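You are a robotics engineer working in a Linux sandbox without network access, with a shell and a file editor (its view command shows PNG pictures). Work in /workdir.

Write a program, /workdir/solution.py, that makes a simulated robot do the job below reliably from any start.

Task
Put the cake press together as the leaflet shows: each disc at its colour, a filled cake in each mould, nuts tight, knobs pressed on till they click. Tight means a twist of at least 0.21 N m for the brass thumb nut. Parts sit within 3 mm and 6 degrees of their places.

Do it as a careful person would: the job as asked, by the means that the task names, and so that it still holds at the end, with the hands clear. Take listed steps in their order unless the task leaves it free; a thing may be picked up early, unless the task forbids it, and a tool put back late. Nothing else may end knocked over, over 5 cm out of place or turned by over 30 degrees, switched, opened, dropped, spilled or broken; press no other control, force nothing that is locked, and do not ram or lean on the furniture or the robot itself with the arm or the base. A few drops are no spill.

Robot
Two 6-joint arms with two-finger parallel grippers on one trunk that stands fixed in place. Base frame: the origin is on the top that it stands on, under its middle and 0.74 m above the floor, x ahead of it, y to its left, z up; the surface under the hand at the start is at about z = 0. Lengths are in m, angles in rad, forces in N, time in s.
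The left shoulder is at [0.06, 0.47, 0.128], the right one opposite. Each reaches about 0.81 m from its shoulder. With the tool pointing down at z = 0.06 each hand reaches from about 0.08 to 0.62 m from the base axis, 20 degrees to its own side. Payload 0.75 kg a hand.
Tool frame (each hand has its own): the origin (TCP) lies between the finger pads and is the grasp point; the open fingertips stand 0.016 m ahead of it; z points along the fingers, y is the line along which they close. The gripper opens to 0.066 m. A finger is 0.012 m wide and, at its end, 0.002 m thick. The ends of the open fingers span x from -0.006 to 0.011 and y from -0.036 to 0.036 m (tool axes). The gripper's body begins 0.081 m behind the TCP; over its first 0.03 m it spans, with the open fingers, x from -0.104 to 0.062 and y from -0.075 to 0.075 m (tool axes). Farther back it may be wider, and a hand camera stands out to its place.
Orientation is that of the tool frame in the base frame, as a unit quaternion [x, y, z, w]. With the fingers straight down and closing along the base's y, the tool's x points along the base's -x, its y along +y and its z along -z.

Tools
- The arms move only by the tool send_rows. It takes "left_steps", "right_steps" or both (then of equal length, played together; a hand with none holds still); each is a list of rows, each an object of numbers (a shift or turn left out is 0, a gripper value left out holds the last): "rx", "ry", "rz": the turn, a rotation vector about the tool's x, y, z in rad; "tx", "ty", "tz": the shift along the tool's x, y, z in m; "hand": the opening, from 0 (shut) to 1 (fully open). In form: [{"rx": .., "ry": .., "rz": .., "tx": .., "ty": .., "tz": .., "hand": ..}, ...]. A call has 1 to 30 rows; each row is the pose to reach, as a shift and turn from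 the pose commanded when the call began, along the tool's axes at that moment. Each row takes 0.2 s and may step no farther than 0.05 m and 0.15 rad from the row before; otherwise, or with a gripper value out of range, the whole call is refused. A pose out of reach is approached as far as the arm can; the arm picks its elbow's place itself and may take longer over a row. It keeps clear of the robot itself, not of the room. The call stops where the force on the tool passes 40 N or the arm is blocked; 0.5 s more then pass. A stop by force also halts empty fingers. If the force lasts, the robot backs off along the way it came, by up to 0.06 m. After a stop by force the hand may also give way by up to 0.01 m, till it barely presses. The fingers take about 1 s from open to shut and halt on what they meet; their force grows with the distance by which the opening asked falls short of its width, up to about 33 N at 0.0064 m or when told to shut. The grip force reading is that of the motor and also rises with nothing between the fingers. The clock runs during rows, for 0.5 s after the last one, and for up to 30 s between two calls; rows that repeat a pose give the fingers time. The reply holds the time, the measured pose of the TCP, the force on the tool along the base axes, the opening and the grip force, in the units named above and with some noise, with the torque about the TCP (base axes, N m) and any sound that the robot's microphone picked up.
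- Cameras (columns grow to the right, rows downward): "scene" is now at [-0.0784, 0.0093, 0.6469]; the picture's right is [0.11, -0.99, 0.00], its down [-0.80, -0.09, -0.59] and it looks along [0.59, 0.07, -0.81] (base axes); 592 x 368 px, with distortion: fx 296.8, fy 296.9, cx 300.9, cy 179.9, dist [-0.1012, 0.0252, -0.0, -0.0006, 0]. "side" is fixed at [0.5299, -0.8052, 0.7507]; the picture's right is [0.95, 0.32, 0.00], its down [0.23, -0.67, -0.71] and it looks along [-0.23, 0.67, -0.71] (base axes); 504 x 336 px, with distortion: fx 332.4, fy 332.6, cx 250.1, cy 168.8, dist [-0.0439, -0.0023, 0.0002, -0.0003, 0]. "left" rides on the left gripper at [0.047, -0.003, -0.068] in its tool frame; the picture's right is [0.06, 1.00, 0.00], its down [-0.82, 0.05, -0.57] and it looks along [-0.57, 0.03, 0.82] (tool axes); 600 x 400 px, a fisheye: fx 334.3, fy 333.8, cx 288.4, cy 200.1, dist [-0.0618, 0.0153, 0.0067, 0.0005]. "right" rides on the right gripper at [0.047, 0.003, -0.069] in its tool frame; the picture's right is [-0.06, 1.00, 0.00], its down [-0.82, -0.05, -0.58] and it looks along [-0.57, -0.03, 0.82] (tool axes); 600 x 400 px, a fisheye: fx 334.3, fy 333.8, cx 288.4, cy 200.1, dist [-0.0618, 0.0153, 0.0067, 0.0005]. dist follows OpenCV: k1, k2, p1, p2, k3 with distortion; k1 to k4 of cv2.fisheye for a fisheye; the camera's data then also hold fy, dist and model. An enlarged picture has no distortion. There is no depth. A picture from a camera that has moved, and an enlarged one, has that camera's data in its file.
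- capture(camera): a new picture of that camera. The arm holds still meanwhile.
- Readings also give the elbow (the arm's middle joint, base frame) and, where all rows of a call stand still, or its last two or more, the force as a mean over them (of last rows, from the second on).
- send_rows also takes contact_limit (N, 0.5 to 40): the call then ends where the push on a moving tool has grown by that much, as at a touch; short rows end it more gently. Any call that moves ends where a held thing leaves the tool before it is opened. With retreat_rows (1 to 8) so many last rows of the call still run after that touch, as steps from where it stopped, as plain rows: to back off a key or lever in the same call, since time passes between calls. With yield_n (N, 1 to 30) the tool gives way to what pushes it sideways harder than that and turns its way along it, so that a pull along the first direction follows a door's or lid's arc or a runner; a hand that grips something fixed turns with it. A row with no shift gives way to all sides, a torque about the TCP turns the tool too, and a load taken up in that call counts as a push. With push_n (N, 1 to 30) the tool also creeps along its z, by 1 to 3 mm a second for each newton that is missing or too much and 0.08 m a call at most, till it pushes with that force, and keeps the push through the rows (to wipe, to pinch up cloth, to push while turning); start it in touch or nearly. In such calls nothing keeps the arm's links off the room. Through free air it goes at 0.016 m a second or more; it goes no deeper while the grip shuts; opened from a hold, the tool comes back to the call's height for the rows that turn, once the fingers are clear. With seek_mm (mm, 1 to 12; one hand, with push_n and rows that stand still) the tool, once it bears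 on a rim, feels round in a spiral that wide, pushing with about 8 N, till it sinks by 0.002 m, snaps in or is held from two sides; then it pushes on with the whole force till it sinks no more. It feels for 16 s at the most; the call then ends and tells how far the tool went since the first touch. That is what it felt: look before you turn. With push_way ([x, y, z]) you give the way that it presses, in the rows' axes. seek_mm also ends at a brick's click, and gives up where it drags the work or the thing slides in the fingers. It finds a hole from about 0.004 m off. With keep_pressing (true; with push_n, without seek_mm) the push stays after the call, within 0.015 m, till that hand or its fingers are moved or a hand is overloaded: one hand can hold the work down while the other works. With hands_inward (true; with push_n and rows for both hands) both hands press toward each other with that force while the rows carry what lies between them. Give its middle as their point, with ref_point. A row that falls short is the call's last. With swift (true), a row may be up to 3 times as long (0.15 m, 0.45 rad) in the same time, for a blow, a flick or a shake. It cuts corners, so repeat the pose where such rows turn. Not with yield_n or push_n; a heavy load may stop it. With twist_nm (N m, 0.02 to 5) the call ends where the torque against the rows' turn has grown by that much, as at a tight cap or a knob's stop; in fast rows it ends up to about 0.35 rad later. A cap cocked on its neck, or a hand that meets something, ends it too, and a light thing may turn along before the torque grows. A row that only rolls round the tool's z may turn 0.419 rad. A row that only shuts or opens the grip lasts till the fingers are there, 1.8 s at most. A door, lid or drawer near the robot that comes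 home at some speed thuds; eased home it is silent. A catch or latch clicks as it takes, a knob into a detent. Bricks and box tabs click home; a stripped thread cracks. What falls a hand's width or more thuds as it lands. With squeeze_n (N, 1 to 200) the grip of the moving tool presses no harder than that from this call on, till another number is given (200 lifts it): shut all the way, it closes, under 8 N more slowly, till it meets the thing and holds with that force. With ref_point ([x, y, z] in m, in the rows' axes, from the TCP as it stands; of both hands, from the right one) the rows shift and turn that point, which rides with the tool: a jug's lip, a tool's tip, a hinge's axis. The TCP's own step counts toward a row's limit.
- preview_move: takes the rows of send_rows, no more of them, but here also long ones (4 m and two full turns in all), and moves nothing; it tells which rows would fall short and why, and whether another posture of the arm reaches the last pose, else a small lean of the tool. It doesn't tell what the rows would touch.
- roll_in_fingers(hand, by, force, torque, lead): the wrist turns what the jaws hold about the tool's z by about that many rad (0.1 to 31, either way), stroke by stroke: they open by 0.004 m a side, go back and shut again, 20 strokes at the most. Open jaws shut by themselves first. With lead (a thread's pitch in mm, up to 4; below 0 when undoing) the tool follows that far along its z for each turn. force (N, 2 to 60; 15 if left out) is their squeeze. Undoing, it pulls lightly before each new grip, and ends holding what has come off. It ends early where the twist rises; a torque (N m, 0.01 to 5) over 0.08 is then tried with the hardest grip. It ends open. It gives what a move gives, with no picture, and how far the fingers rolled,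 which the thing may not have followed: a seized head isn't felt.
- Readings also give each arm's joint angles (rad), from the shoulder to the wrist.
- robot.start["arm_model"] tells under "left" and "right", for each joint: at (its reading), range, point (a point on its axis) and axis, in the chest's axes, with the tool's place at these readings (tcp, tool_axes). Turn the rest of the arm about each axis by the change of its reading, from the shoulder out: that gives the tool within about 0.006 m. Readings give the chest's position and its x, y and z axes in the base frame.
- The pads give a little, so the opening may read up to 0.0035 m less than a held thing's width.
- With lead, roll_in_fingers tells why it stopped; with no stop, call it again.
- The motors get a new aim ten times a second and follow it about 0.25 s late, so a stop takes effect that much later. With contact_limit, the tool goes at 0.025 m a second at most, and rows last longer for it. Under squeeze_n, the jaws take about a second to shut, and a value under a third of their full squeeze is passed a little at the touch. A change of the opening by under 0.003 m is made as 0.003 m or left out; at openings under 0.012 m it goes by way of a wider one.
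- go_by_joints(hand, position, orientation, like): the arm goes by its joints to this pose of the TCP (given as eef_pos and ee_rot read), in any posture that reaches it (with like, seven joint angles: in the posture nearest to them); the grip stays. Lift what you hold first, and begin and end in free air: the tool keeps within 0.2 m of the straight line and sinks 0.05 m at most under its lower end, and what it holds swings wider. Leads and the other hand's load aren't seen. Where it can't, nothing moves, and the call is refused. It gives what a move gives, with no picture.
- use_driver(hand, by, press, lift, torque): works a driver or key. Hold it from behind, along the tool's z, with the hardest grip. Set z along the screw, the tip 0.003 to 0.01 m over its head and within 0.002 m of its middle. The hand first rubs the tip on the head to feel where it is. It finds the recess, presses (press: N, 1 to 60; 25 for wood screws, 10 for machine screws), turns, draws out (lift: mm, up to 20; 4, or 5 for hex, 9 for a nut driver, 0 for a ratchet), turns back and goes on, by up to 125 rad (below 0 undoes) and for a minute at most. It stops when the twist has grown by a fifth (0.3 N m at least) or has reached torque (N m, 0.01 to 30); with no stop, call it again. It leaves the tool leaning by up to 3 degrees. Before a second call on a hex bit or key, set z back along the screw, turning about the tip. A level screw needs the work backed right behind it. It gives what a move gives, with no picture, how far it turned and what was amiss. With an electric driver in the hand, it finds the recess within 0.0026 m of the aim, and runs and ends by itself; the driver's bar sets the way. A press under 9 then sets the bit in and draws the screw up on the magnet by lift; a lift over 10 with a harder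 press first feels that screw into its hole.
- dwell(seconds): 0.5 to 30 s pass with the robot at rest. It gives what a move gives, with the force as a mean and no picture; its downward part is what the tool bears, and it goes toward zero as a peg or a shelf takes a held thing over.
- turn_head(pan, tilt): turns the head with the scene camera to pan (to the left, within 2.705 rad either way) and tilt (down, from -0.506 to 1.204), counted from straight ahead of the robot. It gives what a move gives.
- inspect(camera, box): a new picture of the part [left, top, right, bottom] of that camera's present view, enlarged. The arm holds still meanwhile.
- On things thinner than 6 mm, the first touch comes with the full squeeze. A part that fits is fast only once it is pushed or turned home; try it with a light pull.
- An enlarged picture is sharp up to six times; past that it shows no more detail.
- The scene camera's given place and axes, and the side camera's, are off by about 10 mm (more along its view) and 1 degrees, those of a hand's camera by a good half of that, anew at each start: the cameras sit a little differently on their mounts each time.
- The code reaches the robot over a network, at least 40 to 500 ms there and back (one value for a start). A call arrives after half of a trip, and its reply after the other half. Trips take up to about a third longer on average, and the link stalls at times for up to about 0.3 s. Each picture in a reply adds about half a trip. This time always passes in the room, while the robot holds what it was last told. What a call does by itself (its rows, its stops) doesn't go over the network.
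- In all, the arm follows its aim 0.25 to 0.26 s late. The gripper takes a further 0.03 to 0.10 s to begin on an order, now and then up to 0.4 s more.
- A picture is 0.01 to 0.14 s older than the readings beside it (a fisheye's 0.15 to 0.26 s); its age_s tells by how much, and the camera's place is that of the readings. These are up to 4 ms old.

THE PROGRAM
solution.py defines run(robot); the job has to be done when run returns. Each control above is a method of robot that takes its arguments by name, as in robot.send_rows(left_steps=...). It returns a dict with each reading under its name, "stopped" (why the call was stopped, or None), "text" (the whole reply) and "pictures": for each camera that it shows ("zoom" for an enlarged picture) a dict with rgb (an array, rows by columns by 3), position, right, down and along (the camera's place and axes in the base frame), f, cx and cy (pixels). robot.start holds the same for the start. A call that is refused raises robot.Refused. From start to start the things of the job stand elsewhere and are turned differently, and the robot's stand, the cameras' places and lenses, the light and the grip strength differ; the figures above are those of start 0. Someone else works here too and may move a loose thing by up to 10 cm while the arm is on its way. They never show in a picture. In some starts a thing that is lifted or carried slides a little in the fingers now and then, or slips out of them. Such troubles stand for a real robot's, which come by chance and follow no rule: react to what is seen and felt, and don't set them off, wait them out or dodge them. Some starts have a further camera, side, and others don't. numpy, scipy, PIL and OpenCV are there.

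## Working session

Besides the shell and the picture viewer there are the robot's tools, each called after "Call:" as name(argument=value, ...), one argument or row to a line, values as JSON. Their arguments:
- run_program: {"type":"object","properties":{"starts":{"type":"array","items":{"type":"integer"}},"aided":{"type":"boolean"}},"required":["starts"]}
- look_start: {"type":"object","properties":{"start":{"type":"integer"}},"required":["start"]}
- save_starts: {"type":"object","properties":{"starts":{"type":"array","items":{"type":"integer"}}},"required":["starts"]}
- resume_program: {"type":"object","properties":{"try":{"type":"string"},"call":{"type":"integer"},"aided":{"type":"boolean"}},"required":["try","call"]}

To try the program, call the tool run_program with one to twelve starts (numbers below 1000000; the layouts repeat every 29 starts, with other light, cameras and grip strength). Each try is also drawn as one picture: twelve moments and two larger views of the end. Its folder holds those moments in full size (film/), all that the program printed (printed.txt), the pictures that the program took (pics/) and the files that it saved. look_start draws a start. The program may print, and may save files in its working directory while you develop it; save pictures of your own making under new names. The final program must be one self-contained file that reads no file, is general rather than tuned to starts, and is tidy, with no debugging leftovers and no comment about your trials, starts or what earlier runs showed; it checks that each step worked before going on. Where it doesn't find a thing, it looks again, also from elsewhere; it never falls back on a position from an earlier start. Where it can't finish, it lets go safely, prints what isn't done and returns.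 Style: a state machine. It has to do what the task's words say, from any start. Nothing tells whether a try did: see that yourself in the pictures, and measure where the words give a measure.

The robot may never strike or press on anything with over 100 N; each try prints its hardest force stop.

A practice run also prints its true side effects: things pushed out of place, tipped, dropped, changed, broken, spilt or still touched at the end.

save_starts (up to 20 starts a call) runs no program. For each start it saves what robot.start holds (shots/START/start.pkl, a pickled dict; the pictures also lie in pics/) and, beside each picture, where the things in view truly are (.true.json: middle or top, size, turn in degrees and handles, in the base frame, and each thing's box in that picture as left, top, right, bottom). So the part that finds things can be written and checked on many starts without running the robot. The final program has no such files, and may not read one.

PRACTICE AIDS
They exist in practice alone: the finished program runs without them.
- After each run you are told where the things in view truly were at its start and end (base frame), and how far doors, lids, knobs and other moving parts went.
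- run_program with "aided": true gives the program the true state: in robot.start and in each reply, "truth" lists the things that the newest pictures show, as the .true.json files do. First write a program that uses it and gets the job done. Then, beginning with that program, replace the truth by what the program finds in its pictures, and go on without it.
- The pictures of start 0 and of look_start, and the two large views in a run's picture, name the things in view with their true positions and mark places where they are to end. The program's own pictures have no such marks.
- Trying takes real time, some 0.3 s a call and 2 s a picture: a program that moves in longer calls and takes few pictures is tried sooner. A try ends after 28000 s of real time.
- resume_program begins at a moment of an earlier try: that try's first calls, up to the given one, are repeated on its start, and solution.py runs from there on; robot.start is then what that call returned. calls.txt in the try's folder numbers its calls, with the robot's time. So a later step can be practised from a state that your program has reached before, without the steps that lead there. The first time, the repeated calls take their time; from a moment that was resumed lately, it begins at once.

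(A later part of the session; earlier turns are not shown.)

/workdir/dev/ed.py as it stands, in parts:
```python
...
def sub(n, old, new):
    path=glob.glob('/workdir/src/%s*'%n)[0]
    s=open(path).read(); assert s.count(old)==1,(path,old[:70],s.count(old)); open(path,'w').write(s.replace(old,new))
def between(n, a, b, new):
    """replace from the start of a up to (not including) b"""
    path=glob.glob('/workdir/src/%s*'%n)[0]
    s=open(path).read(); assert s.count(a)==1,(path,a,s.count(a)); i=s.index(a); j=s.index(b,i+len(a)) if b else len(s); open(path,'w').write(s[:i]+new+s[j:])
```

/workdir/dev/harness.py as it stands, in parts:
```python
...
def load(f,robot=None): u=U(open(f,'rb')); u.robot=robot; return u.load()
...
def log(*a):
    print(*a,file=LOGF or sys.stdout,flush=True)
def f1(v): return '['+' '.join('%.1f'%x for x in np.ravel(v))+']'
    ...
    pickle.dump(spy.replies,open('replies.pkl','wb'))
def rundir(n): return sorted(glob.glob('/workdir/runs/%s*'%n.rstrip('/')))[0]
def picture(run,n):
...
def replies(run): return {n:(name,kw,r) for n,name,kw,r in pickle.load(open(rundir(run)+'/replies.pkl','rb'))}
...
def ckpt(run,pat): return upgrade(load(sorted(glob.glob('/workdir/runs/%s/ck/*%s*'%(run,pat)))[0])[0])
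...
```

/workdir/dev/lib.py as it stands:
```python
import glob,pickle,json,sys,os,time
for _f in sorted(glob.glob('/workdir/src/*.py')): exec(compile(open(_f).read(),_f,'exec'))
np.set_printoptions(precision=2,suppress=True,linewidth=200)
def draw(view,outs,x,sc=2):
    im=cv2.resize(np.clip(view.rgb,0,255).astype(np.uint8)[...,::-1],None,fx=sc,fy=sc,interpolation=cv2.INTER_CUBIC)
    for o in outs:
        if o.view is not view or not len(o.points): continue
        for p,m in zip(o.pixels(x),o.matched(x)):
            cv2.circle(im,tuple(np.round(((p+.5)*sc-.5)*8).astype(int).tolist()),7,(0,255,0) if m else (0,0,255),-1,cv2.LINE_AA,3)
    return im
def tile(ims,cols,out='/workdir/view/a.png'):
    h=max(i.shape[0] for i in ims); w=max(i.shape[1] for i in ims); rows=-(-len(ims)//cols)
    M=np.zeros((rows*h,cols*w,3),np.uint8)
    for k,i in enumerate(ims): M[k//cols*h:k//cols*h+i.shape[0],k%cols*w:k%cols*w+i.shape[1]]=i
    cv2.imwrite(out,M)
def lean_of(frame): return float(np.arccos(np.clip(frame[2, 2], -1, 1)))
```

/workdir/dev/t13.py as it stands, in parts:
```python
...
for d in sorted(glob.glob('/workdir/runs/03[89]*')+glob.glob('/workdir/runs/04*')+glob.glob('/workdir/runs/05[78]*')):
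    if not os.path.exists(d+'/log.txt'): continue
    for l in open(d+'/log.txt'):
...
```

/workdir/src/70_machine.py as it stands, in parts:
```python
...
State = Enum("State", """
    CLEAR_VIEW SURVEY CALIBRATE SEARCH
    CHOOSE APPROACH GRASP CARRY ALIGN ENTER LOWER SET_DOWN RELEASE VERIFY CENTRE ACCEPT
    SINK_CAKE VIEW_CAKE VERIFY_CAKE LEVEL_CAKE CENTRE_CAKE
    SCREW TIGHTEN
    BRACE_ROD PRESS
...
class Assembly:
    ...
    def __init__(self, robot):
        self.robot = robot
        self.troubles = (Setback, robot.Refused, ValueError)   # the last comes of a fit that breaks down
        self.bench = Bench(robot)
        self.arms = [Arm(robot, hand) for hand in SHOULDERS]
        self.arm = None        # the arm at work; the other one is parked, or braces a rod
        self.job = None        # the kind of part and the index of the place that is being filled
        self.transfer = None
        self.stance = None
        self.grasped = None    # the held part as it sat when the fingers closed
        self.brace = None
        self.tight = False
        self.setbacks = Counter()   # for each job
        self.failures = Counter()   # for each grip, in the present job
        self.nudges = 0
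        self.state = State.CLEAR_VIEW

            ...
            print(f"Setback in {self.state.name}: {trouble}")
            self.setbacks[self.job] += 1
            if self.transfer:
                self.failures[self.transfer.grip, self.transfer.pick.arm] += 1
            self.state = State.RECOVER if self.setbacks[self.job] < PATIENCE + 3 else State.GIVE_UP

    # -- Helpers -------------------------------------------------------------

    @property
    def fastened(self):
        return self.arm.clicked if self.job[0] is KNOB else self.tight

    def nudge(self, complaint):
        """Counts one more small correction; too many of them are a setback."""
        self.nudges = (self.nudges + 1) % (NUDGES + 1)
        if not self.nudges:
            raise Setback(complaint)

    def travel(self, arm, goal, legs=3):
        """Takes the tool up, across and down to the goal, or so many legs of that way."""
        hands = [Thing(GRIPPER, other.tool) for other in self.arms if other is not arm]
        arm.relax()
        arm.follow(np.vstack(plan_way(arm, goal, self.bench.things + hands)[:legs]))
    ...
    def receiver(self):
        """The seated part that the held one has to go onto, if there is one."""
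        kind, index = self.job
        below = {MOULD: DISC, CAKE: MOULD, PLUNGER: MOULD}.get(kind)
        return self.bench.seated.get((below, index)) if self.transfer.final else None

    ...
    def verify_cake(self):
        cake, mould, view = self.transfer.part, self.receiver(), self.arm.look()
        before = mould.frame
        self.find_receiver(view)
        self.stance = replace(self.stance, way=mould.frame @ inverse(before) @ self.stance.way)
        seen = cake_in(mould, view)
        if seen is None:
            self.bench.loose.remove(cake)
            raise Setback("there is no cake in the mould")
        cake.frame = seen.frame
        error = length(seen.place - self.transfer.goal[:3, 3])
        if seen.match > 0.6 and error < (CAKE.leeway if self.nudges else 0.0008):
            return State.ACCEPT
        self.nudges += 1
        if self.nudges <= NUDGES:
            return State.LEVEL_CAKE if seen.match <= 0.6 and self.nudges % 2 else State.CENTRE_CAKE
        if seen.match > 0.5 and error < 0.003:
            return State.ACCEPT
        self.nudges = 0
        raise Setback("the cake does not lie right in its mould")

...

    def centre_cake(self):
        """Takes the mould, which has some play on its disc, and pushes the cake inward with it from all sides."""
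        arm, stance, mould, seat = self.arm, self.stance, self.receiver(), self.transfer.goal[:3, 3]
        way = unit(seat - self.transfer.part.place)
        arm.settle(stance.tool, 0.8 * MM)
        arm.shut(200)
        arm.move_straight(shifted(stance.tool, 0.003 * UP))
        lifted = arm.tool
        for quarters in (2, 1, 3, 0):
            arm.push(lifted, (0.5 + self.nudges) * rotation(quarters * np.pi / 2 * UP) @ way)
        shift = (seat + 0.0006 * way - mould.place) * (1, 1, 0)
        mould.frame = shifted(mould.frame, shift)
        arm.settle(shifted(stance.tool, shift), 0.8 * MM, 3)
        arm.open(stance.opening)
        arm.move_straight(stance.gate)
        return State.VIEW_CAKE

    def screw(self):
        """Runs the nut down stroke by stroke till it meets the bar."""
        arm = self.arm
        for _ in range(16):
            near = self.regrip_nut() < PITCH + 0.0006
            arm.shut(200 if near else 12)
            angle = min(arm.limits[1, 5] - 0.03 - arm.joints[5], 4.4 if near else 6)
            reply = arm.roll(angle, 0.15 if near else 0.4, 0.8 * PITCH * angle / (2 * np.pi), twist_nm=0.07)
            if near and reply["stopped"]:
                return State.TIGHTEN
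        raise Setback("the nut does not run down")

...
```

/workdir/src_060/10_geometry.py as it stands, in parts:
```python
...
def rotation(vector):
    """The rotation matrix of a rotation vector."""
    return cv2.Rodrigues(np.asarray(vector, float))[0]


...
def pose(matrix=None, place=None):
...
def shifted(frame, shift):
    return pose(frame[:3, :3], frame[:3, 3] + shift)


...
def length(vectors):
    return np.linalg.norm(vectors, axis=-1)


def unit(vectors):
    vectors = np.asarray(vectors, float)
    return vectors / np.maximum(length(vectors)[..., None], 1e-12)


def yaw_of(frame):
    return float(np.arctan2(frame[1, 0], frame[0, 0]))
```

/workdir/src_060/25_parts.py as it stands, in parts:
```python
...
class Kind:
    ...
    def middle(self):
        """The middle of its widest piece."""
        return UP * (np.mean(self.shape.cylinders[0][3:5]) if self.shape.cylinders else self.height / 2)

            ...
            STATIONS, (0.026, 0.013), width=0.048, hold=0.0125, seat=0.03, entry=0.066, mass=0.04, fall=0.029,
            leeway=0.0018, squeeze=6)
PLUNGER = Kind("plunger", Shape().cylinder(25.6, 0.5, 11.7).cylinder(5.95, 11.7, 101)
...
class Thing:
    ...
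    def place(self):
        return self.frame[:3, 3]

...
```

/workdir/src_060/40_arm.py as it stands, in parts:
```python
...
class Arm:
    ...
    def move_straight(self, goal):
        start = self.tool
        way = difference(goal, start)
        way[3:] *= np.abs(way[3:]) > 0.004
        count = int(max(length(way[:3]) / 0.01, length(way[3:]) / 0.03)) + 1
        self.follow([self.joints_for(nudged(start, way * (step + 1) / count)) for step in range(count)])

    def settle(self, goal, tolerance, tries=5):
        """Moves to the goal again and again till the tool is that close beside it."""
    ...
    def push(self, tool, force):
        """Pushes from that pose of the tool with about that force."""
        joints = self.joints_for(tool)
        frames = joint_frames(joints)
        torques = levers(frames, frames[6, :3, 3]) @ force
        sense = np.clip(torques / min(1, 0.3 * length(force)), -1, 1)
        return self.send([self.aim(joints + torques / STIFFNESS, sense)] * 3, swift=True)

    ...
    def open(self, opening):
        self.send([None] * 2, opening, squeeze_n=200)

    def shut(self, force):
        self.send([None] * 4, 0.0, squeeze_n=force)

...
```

```bash
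cd /workdir/dev; cat > cd3.py <<'E'
"""cd3.py RUNS: per state, how the true cake and plunger of the station at work move"""
from harness import *
rows={}
for d in sorted(sum([glob.glob('/workdir/runs/%s*'%a) for a in sys.argv[1:]],[])):
    run=d.split('/')[-1]
    if not glob.glob(d+'/ck/*END*'): continue
    R=replies(run); A=ckpt(run,'END'); px=round(A.bench.plate.place[0]/.05)*.05; py=round((A.bench.plate.place[1]-.015)/.05)*.05+.015
    L=[l for l in open(d+'/log.txt') if ' #' in l and not l.startswith('    ') and not l.startswith('!!')]
    job=None; seq=[]
    for l in L:
        w=l.split(); st=w[0]; n=int(w[1][1:])
        if st=='CHOOSE' and len(w)>5: job=(w[4],int(w[5]))
        seq.append((st,n,job))
    for (st,n,job),(_,m,_) in zip(seq,seq[1:]):
        if not job or job[0] not in('knob','plunger'): continue
        c=np.array([px,py+STATIONS[job[1]]*MM])
        def tr(k,name):
            T=[t for t in R[k][2].get('truth') or [] if name in t['name'] and length(t['centre'][:2]-c)<0.02]
            return np.r_[(T[0]['centre'][:2]-c)*1e3,T[0]['centre'][2]*1e3] if T else None
        for name in('cake','plunger','mould'):
            v=[x for x in (tr(k,name) for k in range(n,m+1)) if x is not None]
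            if len(v)>1 and len(v)>=m-n: rows.setdefault((job[0],st,name),[]).append(v[-1]-v[0])
for k,v in rows.items():
    v=np.array(v)
    if v.std(0).max()>0: print(k,len(v),'mean',np.round(v.mean(0),2),'sd',np.round(v.std(0),2))
E
python cd3.py 060 058 057
```

```text
('plunger', 'ALIGN', 'mould') 75 mean [-0.01  0.   -0.08] sd [0.2  0.16 0.32]
('plunger', 'LOWER', 'cake') 61 mean [-0.02  0.   -0.26] sd [0.13 0.   0.44]
('plunger', 'LOWER', 'mould') 61 mean [-0.07 -0.03  0.  ] sd [0.36 0.4  0.  ]
('plunger', 'RELEASE', 'cake') 75 mean [-0.01 -0.01  0.21] sd [0.11 0.11 0.41]
('plunger', 'ALIGN', 'plunger') 55 mean [ 0.65  0.49 -7.18] sd [1.55 1.59 3.95]
('plunger', 'ENTER', 'cake') 55 mean [0.18 0.09 0.  ] sd [0.39 0.48 0.  ]
('plunger', 'ENTER', 'plunger') 55 mean [-1.02 -0.31 -8.55] sd [1.38 1.28 1.93]
('plunger', 'ENTER', 'mould') 55 mean [0.35 0.09 0.11] sd [0.81 0.9  0.37]
('plunger', 'LOWER', 'plunger') 50 mean [ 0.02 -0.14 -4.8 ] sd [0.71 0.75 1.17]
('plunger', 'RELEASE', 'plunger') 66 mean [ 0.08  0.09 -0.21] sd [0.44 0.48 1.64]
('plunger', 'CENTRE', 'cake') 16 mean [-0.06 -0.13  0.  ] sd [0.24 0.48 0.  ]
('plunger', 'CENTRE', 'plunger') 16 mean [ 0.06 -0.19  2.75] sd [0.9  0.95 0.9 ]
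('plunger', 'CENTRE', 'mould') 16 mean [-0.25 -0.31  0.  ] sd [0.66 0.92 0.  ]
('knob', 'BRACE_ROD', 'cake') 42 mean [0.05 0.   0.  ] sd [0.21 0.31 0.  ]
('knob', 'BRACE_ROD', 'plunger') 42 mean [0.05 0.21 0.  ] sd [0.37 1.04 0.  ]
('knob', 'BRACE_ROD', 'mould') 42 mean [-0.02 -0.    0.  ] sd [0.15 0.53 0.  ]
('knob', 'CARRY', 'cake') 58 mean [ 0.02 -0.05  0.  ] sd [0.13 0.22 0.  ]
('knob', 'CARRY', 'plunger') 58 mean [-0.03 -0.02  0.  ] sd [0.18 0.13 0.  ]
('knob', 'CARRY', 'mould') 58 mean [0.02 0.   0.  ] sd [0.13 0.   0.  ]
('knob', 'ALIGN', 'cake') 58 mean [0.03 0.02 0.  ] sd [0.18 0.23 0.  ]
('knob', 'ALIGN', 'plunger') 58 mean [0.   0.02 0.  ] sd [0.   0.13 0.  ]
('knob', 'LOWER', 'cake') 58 mean [0.   0.03 0.  ] sd [0.   0.18 0.  ]
('knob', 'LOWER', 'plunger') 58 mean [ 0.   -0.02  0.  ] sd [0.   0.13 0.  ]
('knob', 'LOWER', 'mould') 58 mean [-0.03  0.05  0.  ] sd [0.26 0.22 0.  ]
('knob', 'RELEASE', 'cake') 106 mean [ 0.   -0.01  0.05] sd [0.   0.1  0.21]
('knob', 'RELEASE', 'plunger') 106 mean [0.08 0.   0.  ] sd [0.43 0.34 0.76]
('knob', 'RELEASE', 'mould') 106 mean [-0.01  0.    0.  ] sd [0.1 0.  0. ]
('knob', 'VERIFY', 'plunger') 106 mean [-0.01  0.    0.  ] sd [0.1 0.  0. ]
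('knob', 'PRESS', 'cake') 42 mean [ 0.21  0.05 -0.12] sd [0.41 0.49 0.32]
('knob', 'PRESS', 'plunger') 42 mean [-0.12  0.   -0.36] sd [0.39 0.22 0.57]
('knob', 'PRESS', 'mould') 42 mean [0.1 0.  0. ] sd [0.29 0.44 0.  ]
('knob', 'CENTRE', 'plunger') 6 mean [0.5  0.33 2.5 ] sd [0.96 1.37 0.96]
('knob', 'CENTRE', 'mould') 6 mean [-0.17 -0.17  0.  ] sd [0.37 0.69 0.  ]
```

```bash
cd /workdir; ls runs/061_start132 runs/061_start132/pics | head -30; ls runs/061_start132/pics | grep -c true; cat dev/peek.py; head -c 600 runs/061_start132/calls.txt; cat runs/061_start132/printed.txt | tail -40 | cut -c1-1500
```

```text
runs/061_start132:
calls.txt
film
film.png
pics
printed.txt
solution.py

runs/061_start132/pics:
000_left.json
000_left.png
000_right.json
000_right.png
000_scene.json
000_scene.png
000_side.json
000_side.png
005_zoom.json
005_zoom.png
006_zoom.json
006_zoom.png
007_zoom.json
007_zoom.png
008_zoom.json
008_zoom.png
009_zoom.json
009_zoom.png
010_zoom.json
010_zoom.png
011_zoom.json
0
def run(robot):
    r=robot.start
    for t in r.get('truth',[]):
        if any(k in t['name'] for k in('plunger','bar','cake','nut','mould')): print(t['name'],t['centre'],t.get('yaw'),t.get('tilt'))
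    for k in('left_eef_pos','left_contact_force','left_moment','left_gripper_width'): print(k,r[k])
1 2.1 s go_by_joints
2 4.4 s go_by_joints
3 5.8 s turn_head
4 6.2 s inspect
5 6.9 s inspect
6 7.5 s inspect
7 8.2 s inspect
8 8.8 s inspect
9 9.4 s inspect
10 10.0 s inspect
11 10.6 s inspect
12 11.3 s inspect
13 42.6 s go_by_joints
14 44.5 s send_rows
15 45.0 s capture
16 47.1 s send_rows
17 47.5 s capture
18 50.2 s go_by_joints
19 56.3 s send_rows
20 56.7 s capture
21 60.2 s go_by_joints
22 65.2 s send_rows
23 65.6 s capture
24 67.9 s go_by_joints
25 72.8 s send_rows
26 73.2 s capture
27 75.3 s go_by_joints
28 80.9 s send_rows
29 81.4 s capture
30 83.7 s go_by_joints
31 90.1 s send_rows
32 9Setback in APPROACH: the mould is not where it was
```

```bash
cd /workdir/dev
python - <<'E'
from ed import *
sub('70','''        self.troubles = (Setback, robot.Refused, ValueError)   # the last comes of a fit that breaks down
''','')
sub('70','''    @property
    def fastened(self):''','''    @property
    def troubles(self):
        """What may end a step early: a failed check, a refused call or a fit that breaks down."""
        return Setback, self.robot.Refused, ValueError

    @property
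    def fastened(self):''')
between('70','    def centre_cake(self):','    def screw(self):','''    def centre_cake(self):
        """Rocks the mould on its disc to all sides, so that its wall sweeps the cake to the disc's middle."""
        arm, stance, mould, seat = self.arm, self.stance, self.receiver(), self.transfer.goal[:3, 3]
        way, shift = unit(seat - self.transfer.part.place), (seat - mould.place) * (1, 1, 0)
        arm.settle(stance.tool, 0.8 * MM)
        arm.shut(200)
        for quarters in (2, 1, 3, 0):
            side = rotation(quarters * np.pi / 2 * UP) @ way
            rocked = pose(rotation(4 * DEG * np.cross(UP, side)), seat + 0.0012 * side + 0.003 * UP)
            arm.move_straight(rocked @ shifted(stance.tool, shift - seat))
            arm.push(arm.tool, 1.5 * side)
        mould.frame = shifted(mould.frame, shift)
        arm.settle(shifted(stance.tool, shift), 0.8 * MM, 3)
        arm.open(stance.opening)
        arm.move_straight(stance.gate)
        return State.VIEW_CAKE

''')
E
cat ed.py; sed -n '/def centre_cake/,/def screw/p' ../src/70_machine.py | tail -8; ls ../runs/060_start10/ck | grep -i cake; cat wrapper.py; cat script.py; python show.py unit
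```

```text
import glob
def sub(n, old, new):
    path=glob.glob('/workdir/src/%s*'%n)[0]
    s=open(path).read(); assert s.count(old)==1,(path,old[:70],s.count(old)); open(path,'w').write(s.replace(old,new))
def between(n, a, b, new):
    """replace from the start of a up to (not including) b"""
    path=glob.glob('/workdir/src/%s*'%n)[0]
    s=open(path).read(); assert s.count(a)==1,(path,a,s.count(a)); i=s.index(a); j=s.index(b,i+len(a)) if b else len(s); open(path,'w').write(s[:i]+new+s[j:])
            arm.push(arm.tool, 1.5 * side)
        mould.frame = shifted(mould.frame, shift)
        arm.settle(shifted(stance.tool, shift), 0.8 * MM, 3)
        arm.open(stance.opening)
        arm.move_straight(stance.gate)
        return State.VIEW_CAKE

    def screw(self):
0298_SINK_CAKE.pkl
0303_VIEW_CAKE.pkl
0309_VERIFY_CAKE.pkl
0310_CENTRE_CAKE.pkl
0320_VIEW_CAKE.pkl
0323_VERIFY_CAKE.pkl
0350_SINK_CAKE.pkl
0354_VIEW_CAKE.pkl
0361_VERIFY_CAKE.pkl
0362_CENTRE_CAKE.pkl
0373_VIEW_CAKE.pkl
0376_VERIFY_CAKE.pkl
0403_SINK_CAKE.pkl
0409_VIEW_CAKE.pkl
0412_VERIFY_CAKE.pkl
0413_CENTRE_CAKE.pkl
0423_VIEW_CAKE.pkl
0426_VERIFY_CAKE.pkl
import sys; sys.path.insert(0,'/workdir/dev')
from harness import *
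def run(robot):
    ck=open('/workdir/dev/resume.txt').read().split()
    A,spy=begin(robot,glob.glob(rundir(ck[0])+'/ck/%s*'%ck[1])[0] if ck and robot.start.get('clock',1)>0 else None)
    exec(open('/workdir/dev/script.py').read(),dict(globals(),A=A,spy=spy))
go(A,spy,lambda A:A.job and A.setbacks[A.job]>=6)
# 10
def unit(vectors):
    vectors = np.asarray(vectors, float)
    return vectors / np.maximum(length(vectors)[..., None], 1e-12)
```

```bash
cd /workdir/dev; echo "060_start10 0310_CENTRE_CAKE" > resume.txt; echo "go(A,spy,lambda A:A.job and (A.setbacks[A.job]>=6 or A.job[0] is PLUNGER))" > script.py; cp wrapper.py ../solution.py; python build.py /tmp/s.py | tail -3
```

```text
2458 lines
```

Call:
resume_program(
  try="060_start10",
  call=310,
  aided=true,
)

```text
start 10: the program ran to its end; ended at 834 s after 134 calls; force stops 0; side effects: none; picture: runs/063_start10/film.png
truly, at the start (base frame, m): red pattern disc middle [0.438, 0.227, 0.007], turned -75.0 degrees; tall ring mould middle [0.379, 0.392, 0.025], turned -77.0 degrees; filled cake middle [0.362, -0.289, 0.017], turned -107.0 degrees; plunger middle [0.248, -0.227, 0.057], turned 160.0 degrees; yellow pattern disc middle [0.478, 0.348, 0.007], turned -93.0 degrees; tall ring mould middle [0.334, 0.551, 0.025], turned 75.0 degrees; filled cake middle [0.434, -0.311, 0.017], turned -37.0 degrees; plunger middle [0.385, -0.122, 0.057], turned 112.0 degrees; green pattern disc middle [0.215, 0.384, 0.007], turned -4.0 degrees; tall ring mould middle [0.495, 0.487, 0.025], turned 16.0 degrees; filled cake middle [0.506, -0.333, 0.017], turned 33.0 degrees; plunger middle [0.462, 0.024, 0.057], turned 96.0 degrees; guide bar middle [0.196, 0.084, 0.006], turned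 -92.0 degrees; black knob middle [0.026, 0.172, 0.014], turned 167.0 degrees; black knob middle [0.147, 0.329, 0.014], turned -20.0 degrees; black knob middle [0.259, 0.456, 0.014], turned 138.0 degrees
truly, at the end (base frame, m): red pattern disc middle [0.301, 0.147, 0.023], turned -93.0 degrees; tall ring mould middle [0.3, -0.018, 0.041], turned -128.0 degrees; filled cake middle [0.3, 0.065, 0.043], turned -67.0 degrees; plunger middle [0.248, -0.227, 0.057], turned 160.0 degrees; yellow pattern disc middle [0.3, 0.066, 0.023], turned -132.0 degrees; tall ring mould middle [0.299, 0.066, 0.041], turned -6.0 degrees; filled cake middle [0.3, -0.017, 0.043], turned -6.0 degrees; plunger middle [0.385, -0.122, 0.057], turned 112.0 degrees; green pattern disc middle [0.299, -0.017, 0.023], turned -36.0 degrees; tall ring mould middle [0.3, 0.147, 0.041], turned -43.0 degrees; filled cake middle [0.3, 0.148, 0.043], turned 74.0 degrees; plunger middle [0.462, 0.024, 0.057], turned 96.0 degrees; guide bar middle [0.196, 0.084, 0.006], turned -92.0 degrees; black knob middle [0.026, 0.172, 0.014], turned 167.0 degrees; black knob middle [0.147, 0.329, 0.014], turned -20.0 degrees; black knob middle [0.259, 0.456, 0.014], turned 138.0 degrees
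```

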